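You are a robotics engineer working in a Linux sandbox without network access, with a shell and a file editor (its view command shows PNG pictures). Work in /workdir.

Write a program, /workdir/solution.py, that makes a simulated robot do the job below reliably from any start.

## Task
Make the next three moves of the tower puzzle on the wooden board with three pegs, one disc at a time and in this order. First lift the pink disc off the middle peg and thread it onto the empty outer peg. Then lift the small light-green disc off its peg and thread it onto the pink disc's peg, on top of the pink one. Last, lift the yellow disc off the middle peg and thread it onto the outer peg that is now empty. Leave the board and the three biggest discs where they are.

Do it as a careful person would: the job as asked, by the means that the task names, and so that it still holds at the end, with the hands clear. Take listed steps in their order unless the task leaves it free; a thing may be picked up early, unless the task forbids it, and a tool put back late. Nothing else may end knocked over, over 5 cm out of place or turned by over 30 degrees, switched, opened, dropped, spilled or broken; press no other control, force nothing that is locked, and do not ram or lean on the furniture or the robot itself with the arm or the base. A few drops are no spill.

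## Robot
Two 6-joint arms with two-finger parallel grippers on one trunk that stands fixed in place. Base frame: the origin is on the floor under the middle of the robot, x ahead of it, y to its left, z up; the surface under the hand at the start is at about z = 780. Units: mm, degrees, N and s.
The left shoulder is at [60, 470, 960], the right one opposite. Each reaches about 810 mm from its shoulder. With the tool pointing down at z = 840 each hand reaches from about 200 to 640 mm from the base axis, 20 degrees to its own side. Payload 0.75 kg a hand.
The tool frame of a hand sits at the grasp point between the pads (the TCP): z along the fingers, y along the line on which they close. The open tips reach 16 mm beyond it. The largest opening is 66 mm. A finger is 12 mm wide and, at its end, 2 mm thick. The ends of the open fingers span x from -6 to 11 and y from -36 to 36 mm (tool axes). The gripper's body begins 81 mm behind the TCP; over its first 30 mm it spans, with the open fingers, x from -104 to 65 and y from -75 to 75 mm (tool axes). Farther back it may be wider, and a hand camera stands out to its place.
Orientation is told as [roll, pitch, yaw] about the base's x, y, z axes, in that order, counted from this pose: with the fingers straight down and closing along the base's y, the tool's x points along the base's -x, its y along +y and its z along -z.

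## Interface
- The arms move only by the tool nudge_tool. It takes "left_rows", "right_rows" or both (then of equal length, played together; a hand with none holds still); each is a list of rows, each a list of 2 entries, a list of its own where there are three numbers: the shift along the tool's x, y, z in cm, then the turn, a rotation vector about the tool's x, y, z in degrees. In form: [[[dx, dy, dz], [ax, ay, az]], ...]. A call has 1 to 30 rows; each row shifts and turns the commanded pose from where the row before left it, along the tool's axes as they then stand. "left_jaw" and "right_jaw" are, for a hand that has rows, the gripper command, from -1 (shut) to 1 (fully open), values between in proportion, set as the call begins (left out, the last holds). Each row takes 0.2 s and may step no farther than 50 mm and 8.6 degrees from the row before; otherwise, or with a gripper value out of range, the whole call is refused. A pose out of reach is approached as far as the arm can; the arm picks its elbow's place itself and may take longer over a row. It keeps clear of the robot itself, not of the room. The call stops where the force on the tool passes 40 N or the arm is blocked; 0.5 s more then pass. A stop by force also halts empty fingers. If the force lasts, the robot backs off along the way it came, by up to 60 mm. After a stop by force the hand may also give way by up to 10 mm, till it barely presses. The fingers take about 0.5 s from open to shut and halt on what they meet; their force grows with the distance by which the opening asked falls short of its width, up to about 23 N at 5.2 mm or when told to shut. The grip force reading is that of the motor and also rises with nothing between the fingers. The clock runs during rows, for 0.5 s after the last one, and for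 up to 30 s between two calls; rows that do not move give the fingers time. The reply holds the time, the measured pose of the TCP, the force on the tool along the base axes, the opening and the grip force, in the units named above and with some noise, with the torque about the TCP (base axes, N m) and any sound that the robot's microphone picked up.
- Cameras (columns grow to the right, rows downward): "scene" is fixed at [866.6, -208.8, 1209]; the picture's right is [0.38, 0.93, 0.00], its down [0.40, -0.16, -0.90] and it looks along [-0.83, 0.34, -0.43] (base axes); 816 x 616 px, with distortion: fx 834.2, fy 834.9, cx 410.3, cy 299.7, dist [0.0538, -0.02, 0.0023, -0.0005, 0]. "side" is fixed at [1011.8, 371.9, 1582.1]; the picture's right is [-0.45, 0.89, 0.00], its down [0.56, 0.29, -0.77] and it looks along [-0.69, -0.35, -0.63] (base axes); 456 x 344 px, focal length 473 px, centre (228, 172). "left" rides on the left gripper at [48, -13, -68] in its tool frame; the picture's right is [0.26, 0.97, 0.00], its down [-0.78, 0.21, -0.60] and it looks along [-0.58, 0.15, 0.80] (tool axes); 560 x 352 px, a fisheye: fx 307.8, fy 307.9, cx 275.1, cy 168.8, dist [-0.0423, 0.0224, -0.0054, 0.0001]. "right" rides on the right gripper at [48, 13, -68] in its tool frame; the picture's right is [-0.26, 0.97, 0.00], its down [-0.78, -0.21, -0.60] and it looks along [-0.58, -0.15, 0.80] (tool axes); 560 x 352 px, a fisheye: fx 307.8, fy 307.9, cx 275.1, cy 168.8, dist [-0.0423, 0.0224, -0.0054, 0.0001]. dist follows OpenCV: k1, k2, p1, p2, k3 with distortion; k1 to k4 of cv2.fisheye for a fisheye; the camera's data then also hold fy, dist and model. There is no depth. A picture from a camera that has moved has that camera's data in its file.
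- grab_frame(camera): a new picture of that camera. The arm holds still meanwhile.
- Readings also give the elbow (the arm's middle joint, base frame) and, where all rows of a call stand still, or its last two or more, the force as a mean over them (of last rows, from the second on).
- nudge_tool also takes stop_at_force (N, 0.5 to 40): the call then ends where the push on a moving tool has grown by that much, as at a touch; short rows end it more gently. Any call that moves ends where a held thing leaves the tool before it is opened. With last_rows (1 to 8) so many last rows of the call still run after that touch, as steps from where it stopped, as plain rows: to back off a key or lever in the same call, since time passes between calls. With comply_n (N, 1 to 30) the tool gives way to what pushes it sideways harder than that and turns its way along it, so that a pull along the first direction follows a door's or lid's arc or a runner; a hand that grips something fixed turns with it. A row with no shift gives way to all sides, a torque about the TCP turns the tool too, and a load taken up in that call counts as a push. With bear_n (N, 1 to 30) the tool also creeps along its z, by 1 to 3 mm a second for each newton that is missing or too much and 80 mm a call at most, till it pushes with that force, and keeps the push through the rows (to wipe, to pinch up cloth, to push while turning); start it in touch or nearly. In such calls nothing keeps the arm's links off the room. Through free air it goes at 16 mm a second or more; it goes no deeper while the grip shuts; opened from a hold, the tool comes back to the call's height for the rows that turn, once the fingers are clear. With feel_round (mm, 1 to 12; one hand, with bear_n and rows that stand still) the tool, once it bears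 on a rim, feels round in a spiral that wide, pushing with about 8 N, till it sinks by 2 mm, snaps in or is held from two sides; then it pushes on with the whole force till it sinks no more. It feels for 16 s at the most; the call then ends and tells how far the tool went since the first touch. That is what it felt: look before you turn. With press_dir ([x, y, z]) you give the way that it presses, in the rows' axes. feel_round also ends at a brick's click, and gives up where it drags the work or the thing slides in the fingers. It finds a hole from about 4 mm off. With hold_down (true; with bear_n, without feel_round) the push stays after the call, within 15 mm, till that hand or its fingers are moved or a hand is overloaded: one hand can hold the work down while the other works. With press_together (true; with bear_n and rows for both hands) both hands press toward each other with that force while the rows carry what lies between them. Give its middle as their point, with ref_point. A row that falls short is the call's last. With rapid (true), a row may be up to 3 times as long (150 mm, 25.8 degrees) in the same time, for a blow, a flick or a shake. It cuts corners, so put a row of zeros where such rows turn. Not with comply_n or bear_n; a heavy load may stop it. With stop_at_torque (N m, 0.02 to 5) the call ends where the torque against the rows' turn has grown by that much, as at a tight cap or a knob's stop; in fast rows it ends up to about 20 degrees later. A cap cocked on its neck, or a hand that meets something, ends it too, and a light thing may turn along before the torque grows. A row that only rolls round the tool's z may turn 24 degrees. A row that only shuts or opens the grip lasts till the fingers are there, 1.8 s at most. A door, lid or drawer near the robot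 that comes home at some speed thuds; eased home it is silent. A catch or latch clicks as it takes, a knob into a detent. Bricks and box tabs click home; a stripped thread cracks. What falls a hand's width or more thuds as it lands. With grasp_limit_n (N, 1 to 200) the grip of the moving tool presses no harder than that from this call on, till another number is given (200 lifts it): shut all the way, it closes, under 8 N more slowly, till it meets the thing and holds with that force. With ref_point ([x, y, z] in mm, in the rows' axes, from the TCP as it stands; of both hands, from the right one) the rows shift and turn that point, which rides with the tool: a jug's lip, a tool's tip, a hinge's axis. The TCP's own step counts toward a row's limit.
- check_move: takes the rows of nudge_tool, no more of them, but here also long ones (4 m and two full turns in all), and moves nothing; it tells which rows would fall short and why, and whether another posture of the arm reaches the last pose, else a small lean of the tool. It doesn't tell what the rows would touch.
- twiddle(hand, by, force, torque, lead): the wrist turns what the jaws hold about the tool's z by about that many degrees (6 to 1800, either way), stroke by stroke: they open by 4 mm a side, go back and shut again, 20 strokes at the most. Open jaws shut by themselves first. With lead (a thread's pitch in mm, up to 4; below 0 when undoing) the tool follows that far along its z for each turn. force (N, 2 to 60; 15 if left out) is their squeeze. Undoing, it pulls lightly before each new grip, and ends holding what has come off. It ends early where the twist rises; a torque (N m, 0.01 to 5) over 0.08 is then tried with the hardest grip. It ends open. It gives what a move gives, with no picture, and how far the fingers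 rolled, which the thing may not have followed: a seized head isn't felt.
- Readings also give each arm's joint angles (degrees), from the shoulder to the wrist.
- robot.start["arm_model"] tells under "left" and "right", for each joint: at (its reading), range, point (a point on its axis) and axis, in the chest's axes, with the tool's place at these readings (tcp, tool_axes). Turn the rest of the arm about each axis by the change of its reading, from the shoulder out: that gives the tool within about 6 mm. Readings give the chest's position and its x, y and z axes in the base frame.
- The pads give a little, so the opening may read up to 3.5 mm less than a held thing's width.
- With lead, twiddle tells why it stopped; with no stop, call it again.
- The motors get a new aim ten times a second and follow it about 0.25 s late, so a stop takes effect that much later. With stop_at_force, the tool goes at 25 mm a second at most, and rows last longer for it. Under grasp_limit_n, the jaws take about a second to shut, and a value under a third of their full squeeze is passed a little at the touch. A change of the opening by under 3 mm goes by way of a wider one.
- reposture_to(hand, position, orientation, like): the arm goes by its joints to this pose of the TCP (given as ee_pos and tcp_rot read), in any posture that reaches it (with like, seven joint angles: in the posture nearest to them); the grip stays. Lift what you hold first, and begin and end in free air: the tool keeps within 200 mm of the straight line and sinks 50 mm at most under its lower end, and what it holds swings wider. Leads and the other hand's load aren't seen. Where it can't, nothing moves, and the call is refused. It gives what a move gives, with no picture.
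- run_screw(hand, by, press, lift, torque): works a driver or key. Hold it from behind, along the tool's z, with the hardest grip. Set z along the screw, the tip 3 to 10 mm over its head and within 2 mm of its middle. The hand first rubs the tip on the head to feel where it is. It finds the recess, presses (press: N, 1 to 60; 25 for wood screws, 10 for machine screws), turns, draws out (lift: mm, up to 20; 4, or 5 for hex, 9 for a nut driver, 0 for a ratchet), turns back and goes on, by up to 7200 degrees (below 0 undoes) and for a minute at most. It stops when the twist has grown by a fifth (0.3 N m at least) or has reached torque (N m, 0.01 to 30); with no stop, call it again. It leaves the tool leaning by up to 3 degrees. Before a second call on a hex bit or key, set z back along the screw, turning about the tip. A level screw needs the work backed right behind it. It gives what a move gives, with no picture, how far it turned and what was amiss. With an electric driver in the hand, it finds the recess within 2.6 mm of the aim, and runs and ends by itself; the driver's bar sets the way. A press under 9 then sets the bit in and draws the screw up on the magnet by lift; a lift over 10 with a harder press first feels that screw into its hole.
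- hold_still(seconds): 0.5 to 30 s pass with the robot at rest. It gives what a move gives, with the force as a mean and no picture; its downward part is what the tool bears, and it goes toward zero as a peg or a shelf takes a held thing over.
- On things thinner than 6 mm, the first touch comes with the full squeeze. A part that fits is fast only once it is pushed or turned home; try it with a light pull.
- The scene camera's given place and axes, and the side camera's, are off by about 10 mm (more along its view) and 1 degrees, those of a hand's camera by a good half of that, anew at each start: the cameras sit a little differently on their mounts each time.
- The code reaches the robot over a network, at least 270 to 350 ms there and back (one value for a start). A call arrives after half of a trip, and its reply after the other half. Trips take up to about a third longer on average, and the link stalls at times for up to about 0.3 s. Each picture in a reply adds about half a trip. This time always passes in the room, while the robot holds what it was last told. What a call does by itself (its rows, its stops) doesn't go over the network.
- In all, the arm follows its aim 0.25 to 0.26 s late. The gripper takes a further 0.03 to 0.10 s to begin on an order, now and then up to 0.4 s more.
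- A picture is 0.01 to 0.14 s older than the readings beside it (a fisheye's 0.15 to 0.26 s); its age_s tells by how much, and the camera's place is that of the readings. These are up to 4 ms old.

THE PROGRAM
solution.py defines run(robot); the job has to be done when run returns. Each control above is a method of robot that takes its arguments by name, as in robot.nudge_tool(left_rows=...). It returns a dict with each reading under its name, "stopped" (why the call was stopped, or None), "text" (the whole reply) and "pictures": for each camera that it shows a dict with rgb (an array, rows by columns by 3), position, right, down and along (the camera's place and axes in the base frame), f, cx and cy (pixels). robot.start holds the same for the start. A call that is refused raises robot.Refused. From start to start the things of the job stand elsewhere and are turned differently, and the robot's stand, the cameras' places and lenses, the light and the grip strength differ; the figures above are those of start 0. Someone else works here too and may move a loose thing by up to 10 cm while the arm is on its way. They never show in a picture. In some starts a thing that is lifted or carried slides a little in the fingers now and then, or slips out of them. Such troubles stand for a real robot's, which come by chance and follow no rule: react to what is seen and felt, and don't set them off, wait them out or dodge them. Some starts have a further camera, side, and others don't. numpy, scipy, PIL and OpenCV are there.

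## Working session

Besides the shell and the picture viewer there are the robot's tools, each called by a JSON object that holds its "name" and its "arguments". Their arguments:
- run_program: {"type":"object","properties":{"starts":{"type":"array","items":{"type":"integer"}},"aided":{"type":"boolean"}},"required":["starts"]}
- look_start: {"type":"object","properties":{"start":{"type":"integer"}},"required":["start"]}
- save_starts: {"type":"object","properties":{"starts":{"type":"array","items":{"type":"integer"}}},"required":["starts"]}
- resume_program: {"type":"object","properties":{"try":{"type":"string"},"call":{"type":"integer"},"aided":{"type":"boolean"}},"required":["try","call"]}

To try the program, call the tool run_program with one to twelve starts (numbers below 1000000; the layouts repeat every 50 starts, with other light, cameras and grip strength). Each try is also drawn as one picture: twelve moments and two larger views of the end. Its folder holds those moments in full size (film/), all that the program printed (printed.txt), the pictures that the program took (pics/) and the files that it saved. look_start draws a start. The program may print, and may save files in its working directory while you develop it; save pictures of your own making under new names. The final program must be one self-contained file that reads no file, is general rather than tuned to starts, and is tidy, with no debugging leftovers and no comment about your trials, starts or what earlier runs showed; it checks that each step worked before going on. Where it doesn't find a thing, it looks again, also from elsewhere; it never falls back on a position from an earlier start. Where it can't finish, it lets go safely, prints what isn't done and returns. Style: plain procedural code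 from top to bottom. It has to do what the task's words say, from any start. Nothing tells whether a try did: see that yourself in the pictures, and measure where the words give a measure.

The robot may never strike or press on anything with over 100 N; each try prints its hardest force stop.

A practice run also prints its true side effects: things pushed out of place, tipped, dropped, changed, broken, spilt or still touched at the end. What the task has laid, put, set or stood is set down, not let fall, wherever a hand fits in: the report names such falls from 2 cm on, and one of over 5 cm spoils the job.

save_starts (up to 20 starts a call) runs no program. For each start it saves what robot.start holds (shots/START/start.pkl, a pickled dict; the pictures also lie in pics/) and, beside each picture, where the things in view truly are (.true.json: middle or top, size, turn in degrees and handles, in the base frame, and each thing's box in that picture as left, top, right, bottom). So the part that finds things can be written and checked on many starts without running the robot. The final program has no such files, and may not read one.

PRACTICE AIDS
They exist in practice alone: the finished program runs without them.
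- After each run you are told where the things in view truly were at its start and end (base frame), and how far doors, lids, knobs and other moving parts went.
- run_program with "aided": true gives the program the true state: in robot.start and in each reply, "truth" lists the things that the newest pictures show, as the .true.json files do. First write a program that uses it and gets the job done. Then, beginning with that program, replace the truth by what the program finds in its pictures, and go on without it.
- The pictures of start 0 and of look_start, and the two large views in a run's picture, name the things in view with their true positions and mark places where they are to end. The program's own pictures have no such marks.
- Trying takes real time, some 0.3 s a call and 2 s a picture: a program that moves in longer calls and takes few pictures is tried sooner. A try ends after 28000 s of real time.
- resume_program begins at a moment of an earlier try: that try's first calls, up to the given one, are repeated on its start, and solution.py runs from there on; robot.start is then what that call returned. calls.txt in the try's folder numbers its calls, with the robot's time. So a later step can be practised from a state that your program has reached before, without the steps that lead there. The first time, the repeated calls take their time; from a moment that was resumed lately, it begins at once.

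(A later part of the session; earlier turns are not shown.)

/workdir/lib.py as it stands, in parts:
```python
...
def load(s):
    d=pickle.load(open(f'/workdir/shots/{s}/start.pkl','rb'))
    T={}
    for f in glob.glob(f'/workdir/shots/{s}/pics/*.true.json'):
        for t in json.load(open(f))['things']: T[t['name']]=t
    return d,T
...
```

View /workdir/dbg/z.png

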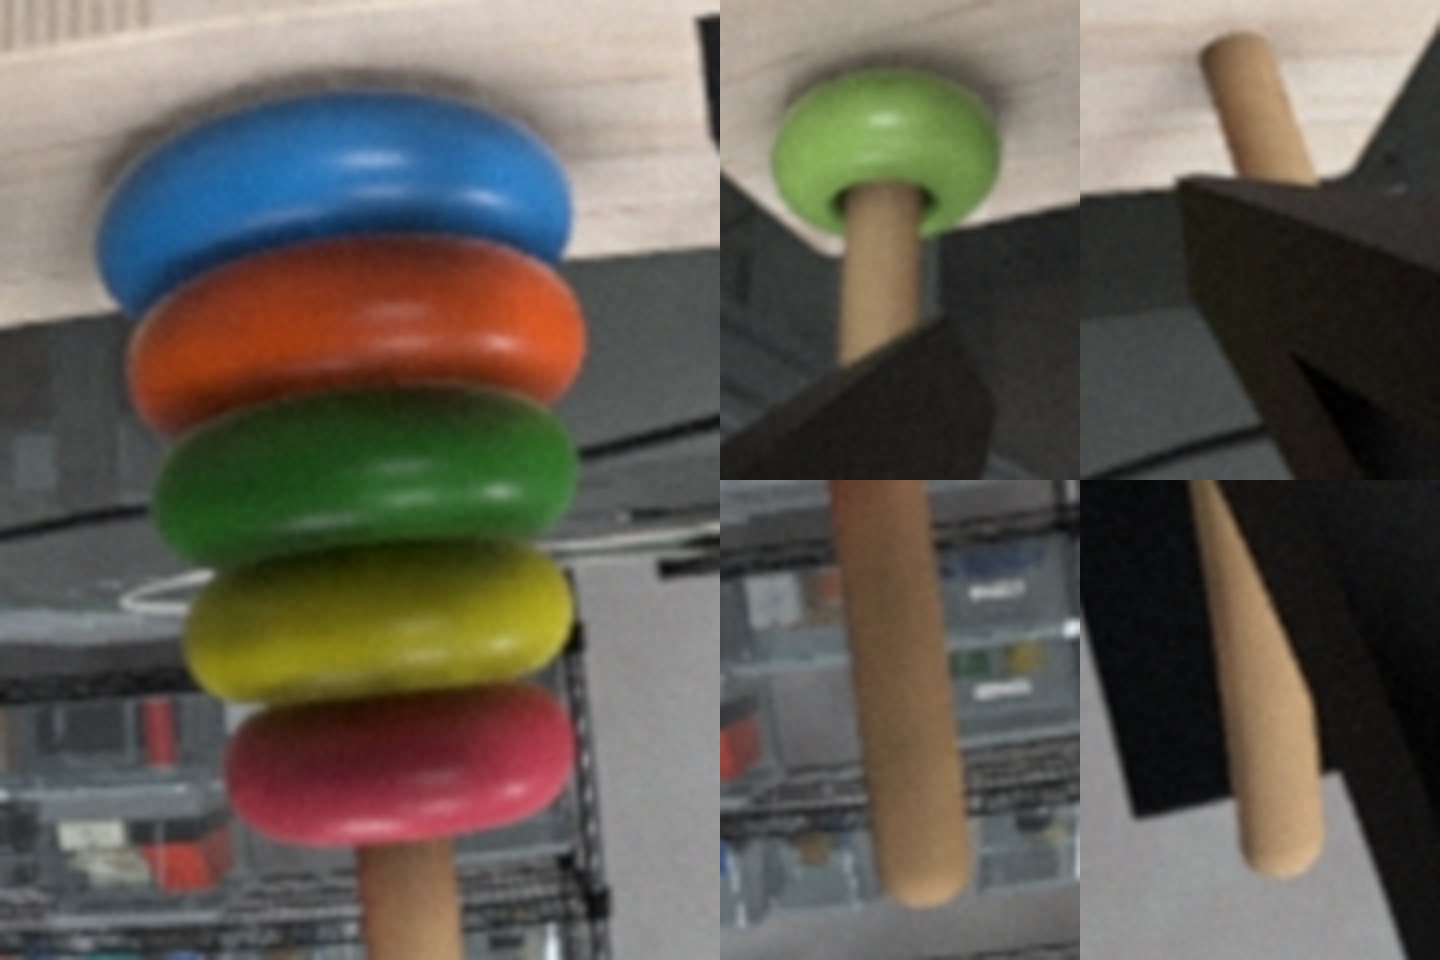

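```bash
mkdir -p /workdir/parts; cd /workdir; cat > parts/a_head.py <<'E'
"""Three moves of the tower puzzle, guided by the camera on the working hand.

The pegs are longer than the fingers, so the hand works leaning. A model of the puzzle is fitted
to the outlines in each picture; that tells where the fingers and the held disc are in relation
to the pegs, whatever the arm's own readings say. Units are mm and degrees.
"""
import cv2
import numpy as np
from scipy.spatial.transform import Rotation

# The puzzle. Its frame has the origin at the foot of the middle peg, z up and y along the row of
# pegs; the pegs are numbered -1, 0 and 1 along y, and the light-green disc begins on peg -1.
PEG_GAP, PEG_RADIUS, PEG_HEIGHT, PEG_ROUND = 68.0, 5.5, 133.0, 4.5
BOARD_HALF, BOARD_THICK, BOARD_CORNER = (39.5, 100.5), 12.0, 3.0
DISC_THICK, DISC_ROUND = 15.3, 7.6
DISC_RADIUS = {"blue": 29.0, "orange": 27.0, "green": 24.5, "yellow": 22.0, "pink": 20.0, "light-green": 17.5}
TABLE_Z = 780.0

# Colours: middle and half width of the hue, least and greatest saturation.
COLOURS = {"blue": (208, 20, 0.42, 1.1), "orange": (15, 10, 0.62, 1.1), "green": (122, 22, 0.42, 1.1),
           "yellow": (57, 11, 0.50, 1.1), "pink": (346, 14, 0.40, 1.1), "light-green": (87, 15, 0.36, 0.80),
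           "peg": (28, 13, 0.27, 0.64), "board": (25, 28, 0.05, 0.32)}

# The hand, in its tool frame: a finger's half width and thickness at its tip and at its root.
FINGER_TIP, FINGER_ROOT = (16.0, 5.0, 2.0), (-55.0, 28.0, 25.0)
TOOL_DOWN = np.diag([-1.0, 1.0, -1.0])
UP = np.array([0.0, 0.0, 1.0])
E
cat > parts/b_geom.py <<'E'


# ---------------------------------------------------------------- poses and cameras

def turn(vector):
    """Rotation matrix of a rotation vector in radians."""
    return cv2.Rodrigues(np.asarray(vector, float))[0]


def turn_of(matrix):
    """Rotation vector, in radians, of a rotation matrix."""
    return Rotation.from_matrix(matrix).as_rotvec()


def pose(rotation, position):
    result = np.eye(4)
    result[:3, :3], result[:3, 3] = rotation, position
    return result


def inverse(frame):
    return pose(frame[:3, :3].T, -frame[:3, :3].T @ frame[:3, 3])


def apply(frame, points):
    return np.asarray(points, float) @ frame[:3, :3].T + frame[:3, 3]


def nudged(six):
    """The small motion made of a shift (mm) and a rotation vector (radians)."""
    return pose(turn(six[3:6]), six[:3])


def six_of(frame):
    return np.r_[frame[:3, 3], turn_of(frame[:3, :3])]


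def unit(vectors):
    return vectors / (np.linalg.norm(vectors, axis=-1, keepdims=True) + 1e-12)


def camera_pose(picture):
    """The camera's stated pose in the base frame (x right, y down, z along the view)."""
    u, _, v = np.linalg.svd(np.array([picture["right"], picture["down"], picture["along"]], float).T)
    return pose(u @ v, picture["position"])


def project(picture, points):
    """Pixels of points that are given in the camera's frame."""
    k = picture.get("dist", np.zeros(5))
    x, y, z = points[..., 0], points[..., 1], points[..., 2]
    if picture.get("model") == "fisheye":
        r = np.hypot(x, y) + 1e-9
        t = np.minimum(np.arctan2(r, z), 1.5)
        t2 = t * t
        scale = t * (1 + t2 * (k[0] + t2 * (k[1] + t2 * (k[2] + t2 * k[3])))) / r
        a, b = x * scale, y * scale
    else:
        z = np.maximum(z, 0.8 * np.hypot(x, y) + 1e-9)
        x, y = x / z, y / z
        r2 = x * x + y * y
        scale = 1 + r2 * (k[0] + r2 * (k[1] + r2 * k[4]))
        a = x * scale + 2 * k[2] * x * y + k[3] * (r2 + 2 * x * x)
        b = y * scale + k[2] * (r2 + 2 * y * y) + 2 * k[3] * x * y
    return np.stack([picture["f"] * a + picture["cx"], picture.get("fy", picture["f"]) * b + picture["cy"]], -1)


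def pixel_ray(picture, pixel):
    """Unit direction, in the camera's frame, that a pixel looks along."""
    slope = np.zeros(2)
    for _ in range(25):
        miss = (np.asarray(pixel) - project(picture, np.r_[slope, 1.0])) / picture["f"]
        slope += miss * (1 + 0.5 * slope @ slope if picture.get("model") == "fisheye" else 1)
    return unit(np.r_[slope, 1.0])
E
cat > parts/c_vision.py <<'E'


# ---------------------------------------------------------------- the puzzle's outlines

def rounded_cylinder(radius, rounding, low, high, round_below=True):
    """Points on an upright cylinder whose rims are rounded."""
    arc = np.radians(np.linspace(0, 90, 8))
    rho, rise = radius - rounding * (1 - np.cos(arc)), rounding * (1 - np.sin(arc))
    rho, z = (np.r_[rho, rho], np.r_[high - rise, low + rise]) if round_below else (np.r_[rho, radius], np.r_[high - rise, low])
    around = np.linspace(0, 2 * np.pi, 56 if radius > 10 else 24, endpoint=False)[:, None]
    return np.stack([rho * np.cos(around), rho * np.sin(around), z + 0 * around], -1).reshape(-1, 3)


def peg_foot(peg):
    return np.array([0.0, PEG_GAP * peg, 0.0])


def resting_pose(peg, level):
    return pose(np.eye(3), peg_foot(peg) + UP * DISC_THICK * (level + 0.5))


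def puzzle_parts(discs, eye):
    """The puzzle as convex parts, in the order in which they hide each other as seen from eye.

    discs maps a disc's name to its pose in the puzzle's frame. A peg is cut where discs ring it.
    """
    corner = rounded_cylinder(BOARD_CORNER, 1.0, -BOARD_THICK, 0.0)
    corner[:, :2] += np.sign(corner[:, :2] + 1e-9) * (np.array(BOARD_HALF) - BOARD_CORNER)
    parts = [{"name": "board", "points": corner, "order": (-1e9, 0)}]
    for name, frame in discs.items():
        centre = frame[:3, 3]
        peg = int(np.clip(round(centre[1] / PEG_GAP), -1, 1))
        column = peg_foot(peg) if np.linalg.norm((centre - peg_foot(peg))[:2]) < 6 else centre
        points = apply(frame, rounded_cylinder(DISC_RADIUS[name], DISC_ROUND, -DISC_THICK / 2, DISC_THICK / 2))
        parts.append({"name": name, "points": points,
                      "order": (-np.linalg.norm((column - eye)[:2]), -abs(centre[2] - eye[2]))})
    for peg in (-1, 0, 1):
        foot = peg_foot(peg)
        rings = sorted(f[2, 3] for f in discs.values() if np.linalg.norm((f[:3, 3] - foot)[:2]) < 6)
        lows = [0.0] + [z + DISC_THICK / 2 for z in rings]
        highs = [min(z - DISC_THICK / 2, PEG_HEIGHT) for z in rings] + [PEG_HEIGHT]
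        for low, high in zip(lows, highs):
            if high - low > 5:
                free_top = high >= PEG_HEIGHT
                points = foot + rounded_cylinder(PEG_RADIUS, PEG_ROUND if free_top else 0.01, low, high, False)
                parts.append({"name": "peg", "points": points, "peg": peg,
                              "span": (low + 2, high + (1 if free_top else -2)),
                              "order": (-np.linalg.norm((foot - eye)[:2]), -abs(np.clip(eye[2], low, high) - eye[2]))})
    return sorted(parts, key=lambda part: part["order"])


def finger_points(opening, side):
    """Corners of a finger and its slide, in the tool frame."""
    levels = (FINGER_TIP, FINGER_ROOT, (-68.0,) + FINGER_ROOT[1:])
    return np.array([[sx * half, side * (opening / 2 + outer * thick), z]
                     for z, half, thick in levels for sx in (-1, 1) for outer in (0, 1)])


def outline(points, spacing):
    """Points round the outline of a convex part (camera frame), spacing radians apart as seen."""
    rays = unit(points)
    ahead = unit(rays.mean(0))
    for _ in range(50):
        if (rays @ ahead).min() > 0.05:
            break
        ahead = unit(ahead + 0.1 * rays[np.argmin(rays @ ahead)])
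    across = unit(np.cross([0.3, 0.9, 0.1], ahead))
    flat = rays @ np.array([across, np.cross(ahead, across)]).T / np.maximum(rays @ ahead, 0.02)[:, None]
    hull = cv2.convexHull((1000 * flat).astype(np.float32), returnPoints=False)[:, 0]
    hull = np.r_[hull, hull[0]]
    way = np.r_[0, np.cumsum(np.linalg.norm(np.diff(rays[hull], axis=0), axis=1))]
    marks = np.linspace(0, way[-1], max(12, int(way[-1] / spacing)), endpoint=False)
    return np.stack([np.interp(marks, way, points[hull, axis]) for axis in range(3)], -1)


def pixel_normals(pixels):
    """Outward normals of a closed outline."""
    along = np.roll(pixels, -1, 0) - np.roll(pixels, 1, 0)
    area = np.sum(pixels[:, 0] * along[:, 1] - pixels[:, 1] * along[:, 0])
    return unit(along[:, ::-1] * [1, -1]) * np.sign(area)


def fill(canvas, pixels, value):
    cv2.fillPoly(canvas, [np.round(pixels * 8).astype(np.int32)], value, shift=3)


def lookup(image, pixels):
    """Nearest-pixel values; pixels beyond the border take the border's value."""
    return image[np.clip(np.round(pixels[..., 1]).astype(int), 0, image.shape[0] - 1),
                 np.clip(np.round(pixels[..., 0]).astype(int), 0, image.shape[1] - 1)]


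def in_picture(picture, pixels, margin):
    height, width = picture["rgb"].shape[:2]
    return ((pixels[..., 0] > margin) & (pixels[..., 0] < width - 1 - margin)
            & (pixels[..., 1] > margin) & (pixels[..., 1] < height - 1 - margin))


def visible_outlines(picture, view, discs, spacing=4.0):
    """Samples of the outlines that the camera should see; view is the puzzle's pose in its frame."""
    parts = puzzle_parts(discs, inverse(view)[:3, 3])
    labels = np.full(picture["rgb"].shape[:2], -1, np.int16)
    for index, part in enumerate(parts):
        part["rim"] = outline(apply(view, part["points"]), spacing / picture["f"])
        part["pixels"] = project(picture, part["rim"])
        fill(labels, part["pixels"], index)
    names = np.array([part["name"] for part in parts] + ["none"])
    found = []
    for index, part in enumerate(parts):
        rim, pixels = part["rim"], part["pixels"]
        normals = pixel_normals(pixels)
        behind = lookup(labels, pixels + 3 * normals)
        keep = (in_picture(picture, pixels, 4) & (lookup(labels, pixels - 2.5 * normals) == index)
                & (behind < index) & (names[behind] != part["name"]) & (rim[:, 2] > 10))
        if "span" in part:
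            z = apply(inverse(view), rim)[:, 2]
            keep &= (z > part["span"][0]) & (z < part["span"][1])
        if "fingers" in picture:
            between = np.abs(apply(picture["mount"], rim)[:, 1]) < picture["opening"] / 2 - 1
            keep &= between | ~lookup(picture["fingers"], pixels)
        count = int(keep.sum())
        found.append((rim[keep], pixels[keep], normals[keep], np.full(count, list(COLOURS).index(part["name"])),
                      np.full(count, part.get("peg", 9))))
    return dict(zip(("points", "pixels", "normals", "colours", "pegs"), map(np.concatenate, zip(*found))))


# ---------------------------------------------------------------- fitting the model to a picture

def prepare(picture, mount=None, opening=0.0, margin=5):
    """Adds maps of the puzzle's colours and, for a hand's camera, the area that the fingers cover."""
    picture = dict(picture)
    picture["smooth"] = cv2.GaussianBlur(picture["rgb"].astype(np.float32), (0, 0), 0.7)
    hue, saturation, value = cv2.split(cv2.cvtColor(picture["smooth"] / 255, cv2.COLOR_RGB2HSV))
    maps = []
    for name, (middle, half, least, most) in COLOURS.items():
        off = np.abs((hue - middle + 180) % 360 - 180)
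        darkest = 0.36 if name == "board" else 0.12
        maps.append(np.clip((half - off) / 6 + 0.5, 0, 1) * np.clip((saturation - least) / 0.08 + 0.5, 0, 1)
                    * np.clip((most - saturation) / 0.08 + 0.5, 0, 1) * np.clip((value - darkest) / 0.08 + 0.5, 0, 1))
    picture["maps"] = np.array(maps, np.float32)
    if mount is not None:
        covered = np.zeros(hue.shape, np.uint8)
        for side in (-1, 1):
            fill(covered, project(picture, outline(apply(inverse(mount), finger_points(opening, side)), 0.02)), 1)
        kernel = cv2.getStructuringElement(cv2.MORPH_ELLIPSE, (2 * margin + 1,) * 2)
        picture.update(mount=mount, opening=opening, fingers=cv2.dilate(covered, kernel) > 0)
    return picture


def profiles(image, pixels, normals, offsets):
    """Image values along each normal, averaged over a short stretch of the outline."""
    total = 0
    for aside in (-1.2, 0.0, 1.2):
        grid = (pixels + aside * normals[:, ::-1] * [1, -1])[:, None] + offsets[:, None] * normals[:, None]
        grid = grid.astype(np.float32)
        total = total + cv2.remap(image, grid[..., 0], grid[..., 1], cv2.INTER_LINEAR, borderMode=cv2.BORDER_REPLICATE)
    return total / 3


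def peak_offsets(strength, score, offsets):
    """Per row: the place, refined between samples, of the peak of strength that scores best."""
    rows = np.arange(len(score))
    peaks = np.zeros(score.shape, bool)
    peaks[:, 1:-1] = (strength[:, 1:-1] >= strength[:, :-2]) & (strength[:, 1:-1] > strength[:, 2:])
    best = np.clip(np.argmax(score * peaks, 1), 1, len(offsets) - 2)
    before, at, after = (strength[rows, best + step] for step in (-1, 0, 1))
    shift = np.clip(0.5 * (before - after) / np.minimum(before - 2 * at + after, -1e-6), -1, 1)
    return offsets[best] + shift * (offsets[1] - offsets[0]), (score * peaks)[rows, best]


def find_edges(picture, samples, reach):
    """How far out along its normal each sample's edge lies, and how clear that edge is (0 to 1)."""
    offsets = np.arange(-reach - 4, reach + 4.01, 0.5)
    pixels, normals = samples["pixels"], samples["normals"]
    colour = profiles(picture["smooth"], pixels, normals, offsets)
    belongs = np.zeros(colour.shape[:2], np.float32)
    for index in np.unique(samples["colours"]):
        own = samples["colours"] == index
        belongs[own] = profiles(picture["maps"][index], pixels[own], normals[own], offsets)
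    change = colour[:, 9:-7] - colour[:, 7:-9]
    grey = change.mean(-1, keepdims=True)
    strength = np.sqrt(np.sum((change - grey) ** 2, -1) * 4 + grey[..., 0] ** 2)
    sums = np.cumsum(belongs, 1)
    inside, outside = (sums[:, 6:-10] - sums[:, :-16]) / 6, (sums[:, 16:] - sums[:, 10:-6]) / 6
    offsets = offsets[8:-8]
    score = np.clip(inside - outside, 0, 1) * strength / (strength + 6) * (1 - 0.3 * (offsets / reach) ** 2)
    return peak_offsets(strength, score, offsets)


def pixel_slopes(picture, samples):
    """Pixels that each sample moves along its normal per mm of shift in the camera's frame."""
    points = samples["points"]
    moved = project(picture, points[:, None] + 0.05 * np.eye(3)) - project(picture, points)[:, None]
    return np.einsum("nij,nj->ni", moved, samples["normals"]) / 0.05


def robust_step(slopes, misses, weights, prior_weight, prior_miss, scale):
    """Least-squares step with a prior, in which samples that miss by much more than scale don't count."""
    step = np.zeros(slopes.shape[1])
    for width in (3 * scale, 2 * scale, scale, scale):
        weighted = slopes.T * (weights / (1 + ((misses - slopes @ step) / width) ** 2) ** 2)
        information = weighted @ slopes + prior_weight
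        step = np.linalg.solve(information, weighted @ misses + prior_weight @ prior_miss)
    return step, information


def fit_puzzle(picture, view, discs, spread, loose, reaches=(10, 6, 4, 3, 3)):
    """Refines the puzzle's pose in the camera's frame and the poses of the discs.

    spread gives how far off view may be (mm, degrees). loose gives for each disc how far off it
    may be (mm sideways, mm in height, degrees of tilt).
    """
    first_view, first_discs, discs = view, discs, dict(discs)
    sigma = [spread[0]] * 3 + [np.radians(spread[1])] * 3
    for name in discs:
        sideways, height, tilt = loose.get(name, (1.0, 0.05, 0.05))
        sigma += [sideways, sideways, height, np.radians(tilt), np.radians(tilt)]
    prior_weight = np.diag(1 / np.square(sigma))
    for reach in reaches:
        samples = visible_outlines(picture, view, discs)
        if len(samples["points"]) < 20:
            return None
        misses, clear = find_edges(picture, samples, reach)
        along = pixel_slopes(picture, samples)
        slopes = np.zeros((len(misses), len(sigma)))
        slopes[:, :6] = np.c_[along, np.cross(samples["points"], along)]
        prior_miss = [six_of(first_view @ inverse(view))]
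        for index, name in enumerate(discs):
            own = samples["colours"] == list(COLOURS).index(name)
            push = along[own] @ view[:3, :3]
            arm = apply(inverse(view), samples["points"][own]) - discs[name][:3, 3]
            slopes[own, 6 + 5 * index:11 + 5 * index] = np.c_[push, np.cross(arm, push)[:, :2]]
            prior_miss.append(np.r_[first_discs[name][:3, 3] - discs[name][:3, 3],
                                    np.cross(discs[name][:3, 2], first_discs[name][:3, 2])[:2]])
        weights = np.clip(clear - 0.15, 0, 0.6) * np.where(samples["colours"] == len(COLOURS) - 1, 0.5, 1.0)
        step, information = robust_step(slopes, misses, weights, prior_weight, np.concatenate(prior_miss),
                                        max(1.0, reach / 3))
        view = nudged(step) @ view
        for index, name in enumerate(discs):
            part = step[6 + 5 * index:11 + 5 * index]
            discs[name] = pose(turn(np.r_[part[3:], 0]) @ discs[name][:3, :3], discs[name][:3, 3] + part[:3])
    samples["misses"] = misses - slopes @ step
    samples["good"] = (clear > 0.25) & (np.abs(samples["misses"]) < 1.5)
    return {"view": view, "discs": discs, "samples": samples, "covariance": np.linalg.inv(information)}


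def share_seen(fit, *names):
    """The share of the named parts' outlines that was found, and the number of samples found."""
    own = np.isin(fit["samples"]["colours"], [list(COLOURS).index(name) for name in names])
    found = int(fit["samples"]["good"][own].sum())
    return found / max(int(own.sum()), 1), found


def agreement(picture, samples, frames, depth):
    """For each candidate motion of the samples: how well the colours inside and outside match."""
    rays = unit(samples["points"])
    outward = np.c_[samples["normals"], np.zeros(len(rays))]
    outward = unit(outward - rays * np.sum(outward * rays, 1, keepdims=True)) * depth
    height, width = picture["rgb"].shape[:2]
    values = []
    for points in (samples["points"] - outward, samples["points"] + outward):
        pixels = project(picture, np.einsum("fij,nj->fni", frames[:, :3, :3], points) + frames[:, None, :3, 3])
        rows, columns = np.clip(pixels[..., 1] + 0.5, 0, height - 1), np.clip(pixels[..., 0] + 0.5, 0, width - 1)
        values.append(picture["maps"][samples["colours"], rows.astype(int), columns.astype(int)]
                      * in_picture(picture, pixels, 0))
    return (values[0] * (1 - 0.6 * values[1])) @ np.where(samples["colours"] == len(COLOURS) - 1, 0.4, 1.0)


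def search_view(picture, view, discs, shift, swing, rounds=8):
    """A view near the given one (shift in mm, swing in degrees) whose colours match best."""
    random = np.random.default_rng(0)
    sigma = np.r_[shift, shift, 2 * shift, np.radians([swing] * 3)]
    for _ in range(rounds):
        samples = visible_outlines(picture, view, discs, 8.0)
        if len(samples["points"]) < 10:
            break
        middle = samples["points"].mean(0)
        across = unit(np.cross([0, 1, 0], middle))
        about = pose(np.array([across, np.cross(unit(middle), across), unit(middle)]).T, middle)
        trials = np.vstack([np.zeros(6), random.normal(size=(250, 6)) * sigma])
        frames = np.tile(np.eye(4), (len(trials), 1, 1))
        frames[:, :3, :3], frames[:, :3, 3] = Rotation.from_rotvec(trials[:, 3:]).as_matrix(), trials[:, :3]
        best = trials[np.argsort(-agreement(picture, samples, about @ frames @ inverse(about), 3.0))[:12]]
        view = about @ nudged(best.mean(0)) @ inverse(about) @ view
        sigma = 0.45 * sigma + 0.55 * best.std(0)
    return view
E
cat > build.py <<'E'
import glob,sys
names=sys.argv[2:] or sorted(glob.glob('/workdir/parts/[a-z]_*.py'))
open(sys.argv[1],'w').write(''.join(open(f).read() for f in names))
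E
cat > dev.py <<'E'
import glob, json, pickle, time, os, sys
_src=''.join(open(f).read() for f in sorted(glob.glob('/workdir/parts/[a-y]_*.py')))
exec(compile(_src,'parts','exec'))
np.set_printoptions(precision=2,suppress=True,linewidth=200)
from lib import load
def loadpic(f):
    p=json.load(open(f[:-4]+'.json')); p['rgb']=cv2.imread(f)[:,:,::-1].copy(); return p
def true_board(T):
    b=T['wooden peg board']; return pose(turn([0,0,np.radians(b['yaw']+90)]),[b['centre'][0],b['centre'][1],792.])
def start_discs():
    d={n:resting_pose(0,i) for i,n in enumerate(['blue','orange','green','yellow','pink'])}; d['light-green']=resting_pose(-1,0); return d
def nominal_mount(h):
    s=1 if h=='right' else -1
    return camera_pose(dict(position=[48,13*s,-68],right=[-.26*s,.97,0],down=[-.78,-.21*s,-.6],along=[-.58,-.15*s,.8]))
def draw(p,fit,k=1.5,crop=None,gamma=1.0):
    im=np.clip(255*(p['rgb'][:,:,::-1]/255.)**gamma,0,255).astype(np.uint8)
    if 'fingers' in p:
        e=cv2.Canny(p['fingers'].astype(np.uint8)*255,50,100)>0; im[e]=(255,128,0)
    im=cv2.resize(im,None,fx=k,fy=k,interpolation=cv2.INTER_CUBIC)
    if fit is not None:
        s=fit['samples']
        for u,g in zip(s['pixels'],s['good']):
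            cv2.circle(im,tuple(np.round(((u+.5)*k-.5)*8).astype(int).tolist()),8,(0,255,0) if g else (0,0,255),-1,cv2.LINE_AA,3)
    return im
def grid(ims,n,out='/workdir/dbg/z.png'):
    h=max(i.shape[0] for i in ims); w=max(i.shape[1] for i in ims)
    ims=[np.pad(i,((0,h-i.shape[0]),(0,w-i.shape[1]),(0,0))) for i in ims]
    while len(ims)%n: ims.append(ims[0]*0)
    cv2.imwrite(out,np.vstack([np.hstack(ims[i:i+n]) for i in range(0,len(ims),n)]))
E
python3 - <<'E'
from dev import *
d,T=load(0); B=true_board(T); ims=[]
for n in ['005_right','008_right','055_right','006_scene']:
    p=loadpic(f'runs/004_start0/pics/{n}.png')
    p=prepare(p,nominal_mount('right'),66,12) if 'right' in n else prepare(p)
    v0=inverse(camera_pose(p))@B; t=time.time()
    v=search_view(p,v0,start_discs(),10,4); t1=time.time()
    f=fit_puzzle(p,v,start_discs(),(10,4),{}); t2=time.time()
    C=B@inverse(f['view']); C0=camera_pose(p)
    print(n,'dpos',C[:3,3]-C0[:3,3],'drot',np.degrees(turn_of(C[:3,:3]@C0[:3,:3].T)),f['samples']['good'].mean().round(2),len(f['samples']['good']),'t %.2f %.2f'%(t1-t,t2-t1),'sd',np.sqrt(np.diag(f['covariance']))[:3])
    print('  ',[(k,f['discs'][k][:2,3].round(1).tolist()) for k in f['discs']])
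    s=f['samples']; print('  ',{c:round(float(np.median(s['misses'][s['good']&(s['colours']==i)])),2) for i,c in enumerate(COLOURS) if (s['good']&(s['colours']==i)).any()})
    ims.append(draw(p,f,1.45) if 'right' in n else draw(p,f,2)[700:1210,500:1312])
grid(ims,2)
E
```

```text
005_right dpos [ 3.02 -4.09  5.56] drot [-2.84 -1.81  4.47] 0.97 372 t 0.15 0.04 sd [0.99 1.23 0.54]
   [('blue', [0.6, -0.4]), ('orange', [0.7, 0.1]), ('green', [0.1, -0.3]), ('yellow', [0.7, -0.5]), ('pink', [0.2, 0.3]), ('light-green', [0.7, -68.4])]
   {'blue': -0.22, 'orange': -0.1, 'green': -0.12, 'yellow': -0.1, 'pink': -0.21, 'light-green': -0.69, 'peg': -0.23, 'board': 0.07}
008_right dpos [ 2.39 -3.45  4.47] drot [-2.99 -1.97  4.67] 0.83 458 t 0.16 0.04 sd [0.56 0.77 0.32]
   [('blue', [0.5, -0.4]), ('orange', [0.7, 0.2]), ('green', [0.3, -0.2]), ('yellow', [0.6, -0.4]), ('pink', [0.6, 0.4]), ('light-green', [0.9, -68.3])]
   {'blue': -0.21, 'orange': -0.11, 'green': -0.29, 'yellow': -0.05, 'pink': -0.33, 'light-green': -0.56, 'peg': -0.13, 'board': 0.23}
055_right dpos [ 3.41 -2.67  5.54] drot [-2.91 -1.48  4.57] 0.72 449 t 0.15 0.04 sd [0.44 0.66 0.2 ]
   [('blue', [1.1, -0.5]), ('orange', [0.6, 0.1]), ('green', [0.4, -0.3]), ('yellow', [0.7, -0.5]), ('pink', [-0.1, 0.2]), ('light-green', [1.0, -68.3])]
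   {'blue': -0.25, 'orange': -0.25, 'green': -0.69, 'yellow': -0.31, 'pink': 0.19, 'light-green': -0.37, 'peg': -0.24, 'board': 0.11}
006_scene dpos [-5.48 -3.84  3.41] drot [0.6  1.04 0.78] 0.92 462 t 0.16 0.04 sd [2.1  2.08 1.38]
   [('blue', [-1.3, 0.2]), ('orange', [0.1, 0.3]), ('green', [-0.5, 0.1]), ('yellow', [0.3, -0.4]), ('pink', [-0.6, 0.5]), ('light-green', [0.2, -68.0])]
   {'blue': -0.21, 'orange': -0.2, 'green': -0.63, 'yellow': -0.06, 'pink': -0.6, 'light-green': -0.51, 'peg': 0.0, 'board': 0.12}
```

View /workdir/dbg/z.png

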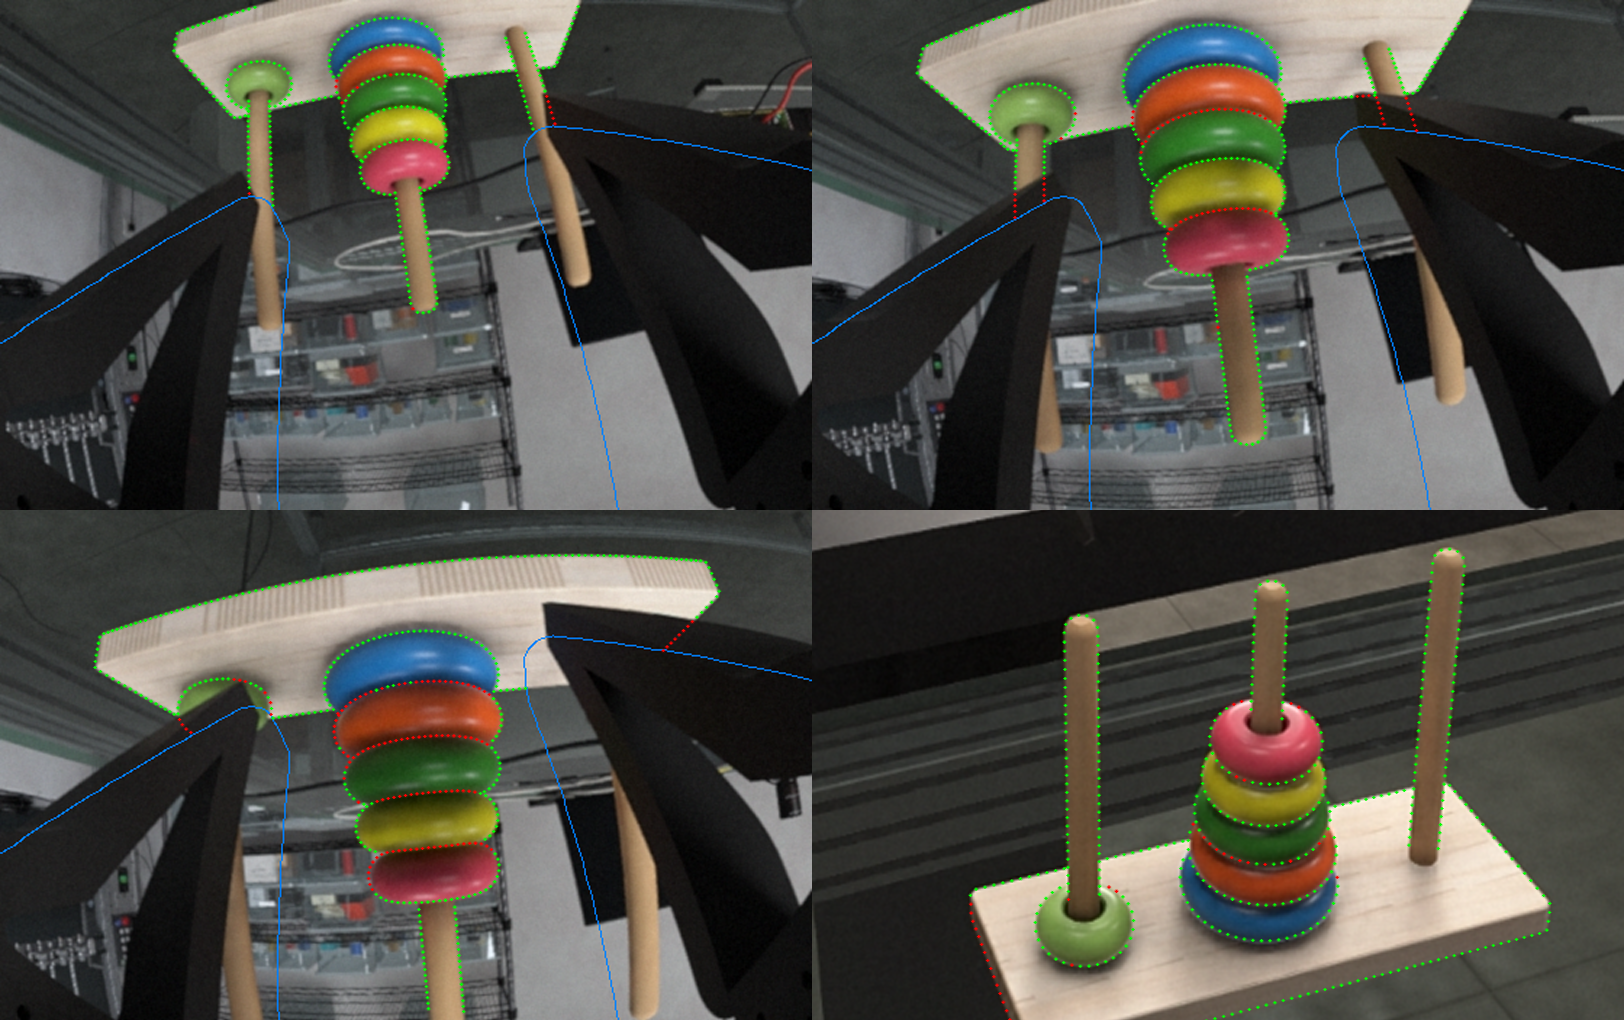

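```bash
cd /workdir; python3 - <<'E'
from dev import *
ims=[]
P=[loadpic(f'runs/004_start0/pics/{n}.png')['rgb'] for n in ['000_right','005_right','008_right','055_right']]
P[0]=load(0)[0]['pictures']['right']['rgb']
a=np.mean([np.log(p+6.) for p in P],0)
L=[a]+[np.log(load(s)[0]['pictures'][h]['rgb']+6.) for s,h in [(12,'right'),(13,'left'),(7,'left')]]
for a in L:
    a=cv2.GaussianBlur(a,(0,0),0.7)
    im=np.clip((a-2.3)/2.4*255,0,255).astype(np.uint8)[:,:,::-1]
    ims.append(cv2.resize(im,None,fx=1.45,fy=1.45,interpolation=cv2.INTER_CUBIC))
grid(ims,2)
E
```

```text
(no output)
```

View /workdir/dbg/z.png

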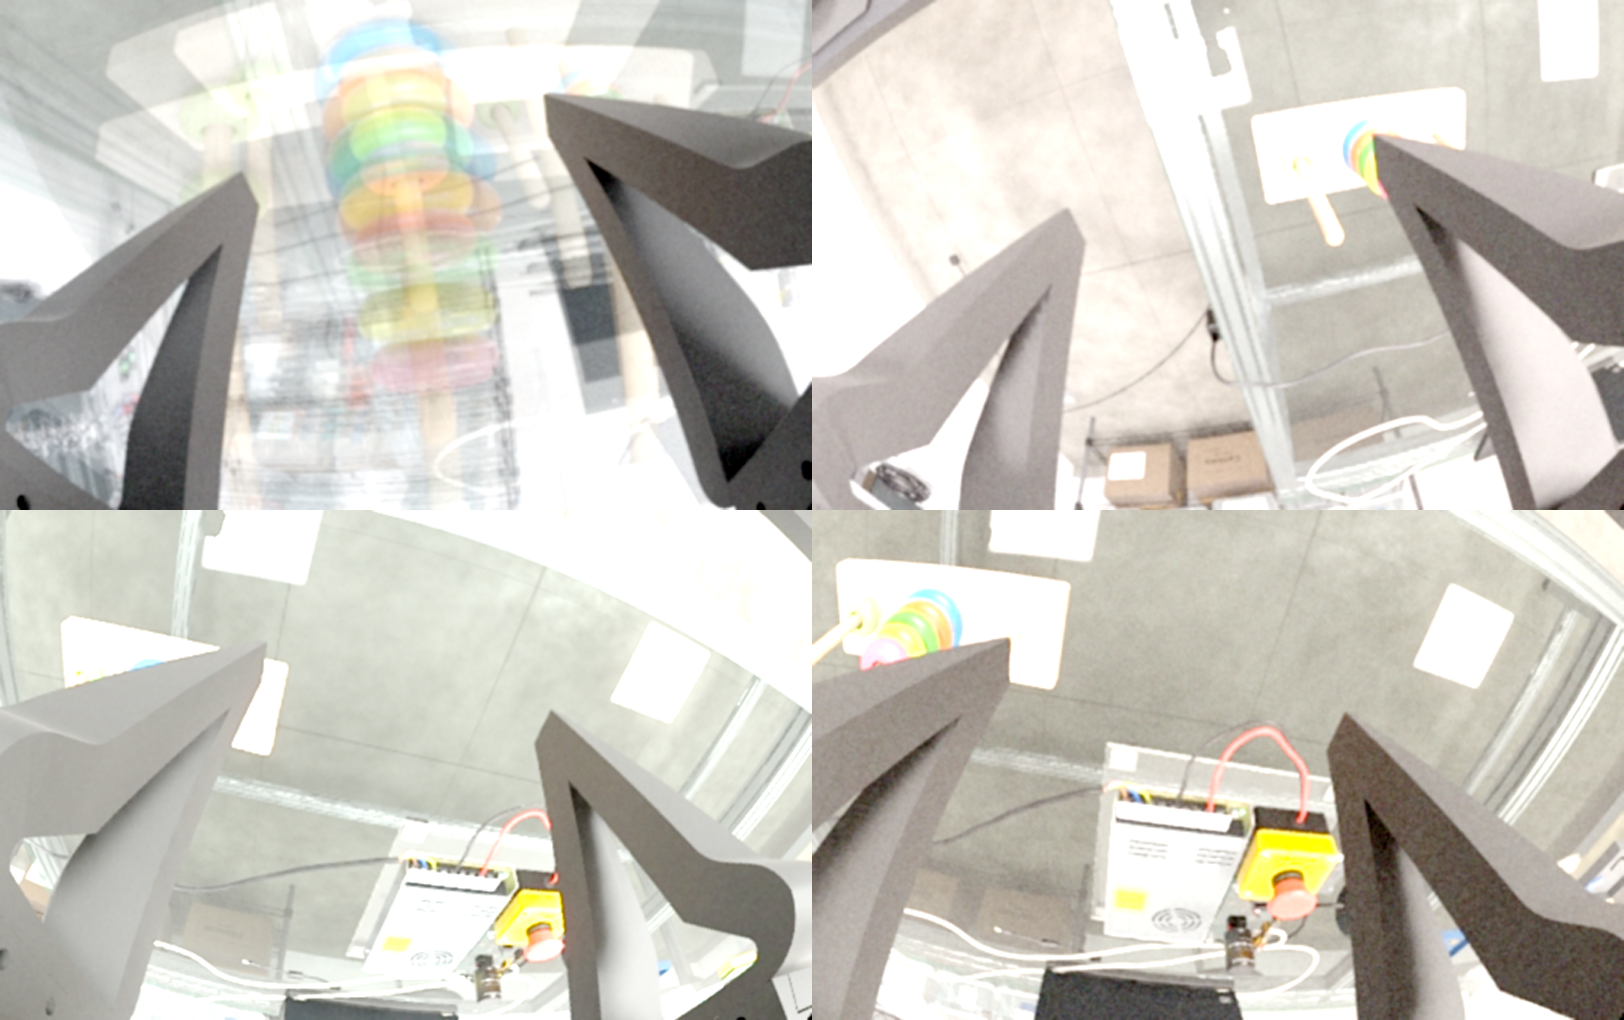

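```bash
cd /workdir; python3 - <<'E'
from dev import *
from scipy.optimize import least_squares
p=load(0)[0]['pictures']['right']
for h in ('left','right'):
    Ms=[]
    for s in range(50):
        d=load(s)[0]; Ms.append(inverse(pose(Rotation.from_euler('xyz',d[h+'_tcp_rot'],degrees=True).as_matrix()@TOOL_DOWN,d[h+'_ee_pos']))@camera_pose(d['pictures'][h]))
    Ms=np.array(Ms); print(h,Ms.mean(0)[:3].round(4).tolist(),Ms.std(0)[:3,3])
M=Ms.mean(0)
L=dict(near=(244,171),far=(258,207),f1=(238,350),f2=(219,500),apex=(222,245),o1=(60,308),o2=(150,238))
R=dict(near=(546,93),far=(549,135),f1=(630,290),f2=(706,485),apex=(589,160),o1=(760,122),i1=(725,167))
def bp(u,side,cy):
    r=M[:3,:3]@pixel_ray(p,(np.array(u)+.5)/1.45-.5); c=M[:3,3]+[0,cy,0]; return c+r*(side*33-c[1])/r[1]
r=least_squares(lambda c:np.concatenate([(bp(L[k],-1,c[0])-bp(R[k],1,c[0]))[[0,2]] for k in('near','far','apex')]),[0]); print(r.x,r.fun)
for k in L: print('L',k,bp(L[k],-1,r.x[0]))
for k in R: print('R',k,bp(R[k],1,r.x[0]))
E
```

```text
left [[0.256, -0.7757, -0.5769, 47.7092], [0.9667, 0.2054, 0.1529, -12.5605], [-0.0001, -0.5968, 0.8024, -68.0711]] [0.53 0.51 0.18]
right [[-0.256, -0.7758, -0.5768, 47.5032], [0.9667, -0.2055, -0.1526, 12.6011], [-0.0002, -0.5966, 0.8025, -67.8372]] [0.4  0.19 0.53]
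[-1.79] [-1.06  0.45  0.38 -2.75 -1.58  1.98]
L near [ 15.39 -33.    16.3 ]
L far [  6.53 -33.    14.92]
L f1 [ -3.38 -33.   -18.61]
L f2 [ -8.57 -33.   -46.26]
L apex [ 10.86 -33.    -5.11]
L o1 [ 29.66 -33.   -41.31]
L o2 [ 24.44 -33.   -21.04]
R near [16.45 33.   15.85]
R far [ 6.15 33.   17.67]
R f1 [  0.5   33.   -25.29]
R f2 [ -2.08  33.   -55.75]
R apex [12.44 33.   -7.08]
R o1 [ 35.14  33.   -45.35]
R i1 [ 29.58  33.   -41.73]
```

```bash
cd /workdir; cat > fing.py <<'E'
from dev import *
# geometry: tip far x, tip near x, tip z, far edge x at z=-50, its y, near-outer y at tip, near-outer x at z=-30, its y, tip y
G0=np.array([-3,7,16,-19,3,2,22,14,0.])
def fedges(G,w):
    xf,xn,zt,xfb,yfb,t0,xnb,t1,e=G; P=[];Tn=[];I=[]
    for side in(-1,1):
        for k,(a,b,n) in enumerate([((xf,e,zt),(xn,e,zt),8),((xf,e,zt),(xfb,yfb,-50),30),((xn,t0,zt),(xnb,t1,-30),24)]):
            a=np.array(a,float);b=np.array(b,float); f=np.linspace(.15,.85,n) if k==0 else np.linspace(.03,1,n)
            X=a+f[:,None]*(b-a); X[:,1]=side*(X[:,1]+w/2); t=unit(b-a)*[1,side,1]
            P.append(X);Tn.append(np.tile(t,(n,1)));I+= [k]*n
    return np.vstack(P),np.vstack(Tn),np.array(I)
def samp(p,V,G,w):
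    X,Tn,I=fedges(G,w); Xc=apply(V,X); u=project(p,Xc); t=unit(project(p,apply(V,X+.1*Tn))-u)
    return dict(points=Xc,pixels=u,normals=t[:,::-1]*[1,-1],I=I)
def logim(p): return cv2.GaussianBlur(np.log(p['rgb'].mean(2).astype(np.float32)+8),(0,0),1.0)
def coarse(p,V,G,w):
    a=cv2.GaussianBlur(p['log'],(0,0),1.5); g=np.dstack([cv2.Sobel(a,cv2.CV_32F,1,0),cv2.Sobel(a,cv2.CV_32F,0,1)])/8
    c=np.zeros(3)
    for rng,st in((15,1.5),(2,.5)):
        ax=np.arange(-rng,rng+.01,st); t=c+np.stack(np.meshgrid(ax,ax,ax),-1).reshape(-1,3)
        s=samp(p,nudged(np.r_[c,0,0,0])@V,G,w); u=project(p,s['points'][None]+(t-c)[:,None]); gg=lookup(g,u)
        al=np.abs((gg*s['normals']).sum(-1)); ac=np.abs((gg*s['normals'][:,::-1]*[1,-1]).sum(-1))
        v=np.clip(al-2*ac,0,None); sc=(v/(v+.02)*in_picture(p,u,2)).sum(1); c=t[np.argmax(sc)]
    return nudged(np.r_[c,0,0,0])@V,sc.max()
def meas(p,s,reach):
    off=np.arange(-reach-1,reach+1.01,.5); a=profiles(p['log'],s['pixels'],s['normals'],off)
    st=np.abs(a[:,2:]-a[:,:-2]); off=off[1:-1]
    m,c=peak_offsets(st,st/(st+.03)*(1-.5*(off/reach)**2),off); return m,c*in_picture(p,s['pixels'],4)
if __name__=='__main__':
    D=[]
    for s in range(50):
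        d=load(s)[0]
        for h in('left','right'):
            p=d['pictures'][h]; p['log']=logim(p); D.append([p,inverse(nominal_mount(h)),None,s,h])
    G=G0.copy(); PW=np.diag(1/np.square([6]*3+[np.radians(.6)]*3))
    for outer in range(3):
        for d in D: d[2],sc=coarse(d[0],d[1],G,66)
        for reach in (6,5,4,3,3,2,2):
            H=np.diag(1/np.square([9,9,.01,9,9,9,9,9,.01])); b=H@(G0-G); keep=[]
            for d in D:
                p,V0,V=d[:3]; s=samp(p,V,G,66); m,c=meas(p,s,reach); al=pixel_slopes(p,s)
                JG=np.array([((samp(p,V,G+.01*e,66)['pixels']-s['pixels'])*s['normals']).sum(1)/.01 for e in np.eye(9)]).T
                Jp=np.c_[al,np.cross(s['points'],al)]; w=c/(1+(m/max(1,reach/2.5))**2)**2; pm=six_of(V0@inverse(V))
                A=Jp.T*w@Jp+PW; Bm=Jp.T*w@JG; a=Jp.T*w@m+PW@pm
                H+=JG.T*w@JG-Bm.T@np.linalg.solve(A,Bm); b+=JG.T*w@m-Bm.T@np.linalg.solve(A,a); keep.append((A,Bm,a,np.mean((np.abs(m)<1)&(c>.3))))
            dG=np.linalg.solve(H,b); G+=dG
            for d,(A,Bm,a,_) in zip(D,keep): d[2]=nudged(np.linalg.solve(A,a-Bm@dG))@d[2]
        E=np.array([np.r_[inverse(d[2])[:3,3]-inverse(d[1])[:3,3],np.degrees(six_of(d[2]@inverse(d[1]))[3:])] for d in D]); q=np.array([k[3] for k in keep])
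        print('G',G,'mean',E.mean(0),'sd',E.std(0),'q',np.percentile(q,[0,5,25,50,90]))
    print('L',E[::2].mean(0),'R',E[1::2].mean(0),'max',np.abs(E).max(0))
    ims=[]
    for i in list(np.argsort(q)[:4])+[0,1]:
        p=D[i][0]; s=samp(p,D[i][2],G,66); m,c=meas(p,s,2); s['good']=(np.abs(m)<1)&(c>.3); ims.append(draw(p,{'samples':s},1.0,gamma=.5)); print(D[i][3:],E[i],q[i])
    grid(ims,3); pickle.dump({(d[3],d[4]):inverse(d[2]) for d in D},open('mounts.pkl','wb'))
E
python3 fing.py
```

```text
G [ -1.19   7.3   16.   -23.31   5.77   5.11  22.06  12.88  -0.  ] mean [ 0.01 -0.46  0.04  0.01 -0.06 -0.08] sd [5.4  3.89 5.27 0.29 0.32 0.29] q [0.38 0.49 0.66 0.71 0.81]
G [ -1.05   8.92  16.   -23.43   5.91   1.68  18.36  21.23  -0.  ] mean [ 0.02 -0.26  0.47  0.01 -0.04 -0.1 ] sd [5.29 3.32 5.68 0.3  0.27 0.34] q [0.44 0.73 0.82 0.87 0.96]
G [ -1.12   8.85  16.   -23.54   5.93   1.72  18.26  21.34  -0.  ] mean [ 0.02 -0.38  0.34  0.01 -0.05 -0.1 ] sd [5.19 3.74 5.96 0.31 0.27 0.33] q [0.46 0.76 0.83 0.88 0.96]
L [ 0.28  0.17 -0.48  0.05 -0.06 -0.17] R [-0.24 -0.94  1.16 -0.02 -0.04 -0.02] max [12.   18.04 17.19  0.89  0.78  0.91]
[3, 'left'] [  0.27 -18.04 -17.19  -0.36  -0.6    0.24] 0.4596774193548387
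[49, 'left'] [-3.39  2.48  5.19  0.05 -0.05  0.49] 0.6935483870967742
[23, 'left'] [-0.55  3.57  3.19  0.45 -0.29 -0.28] 0.7258064516129032
[44, 'left'] [ 3.   -4.63  2.43 -0.26  0.29 -0.2 ] 0.7419354838709677
[0, 'left'] [ 8.07  2.56 -8.6   0.73  0.09 -0.2 ] 0.9516129032258065
[0, 'right'] [-6.57 -1.18  0.05  0.64  0.25 -0.38] 0.967741935483871
```

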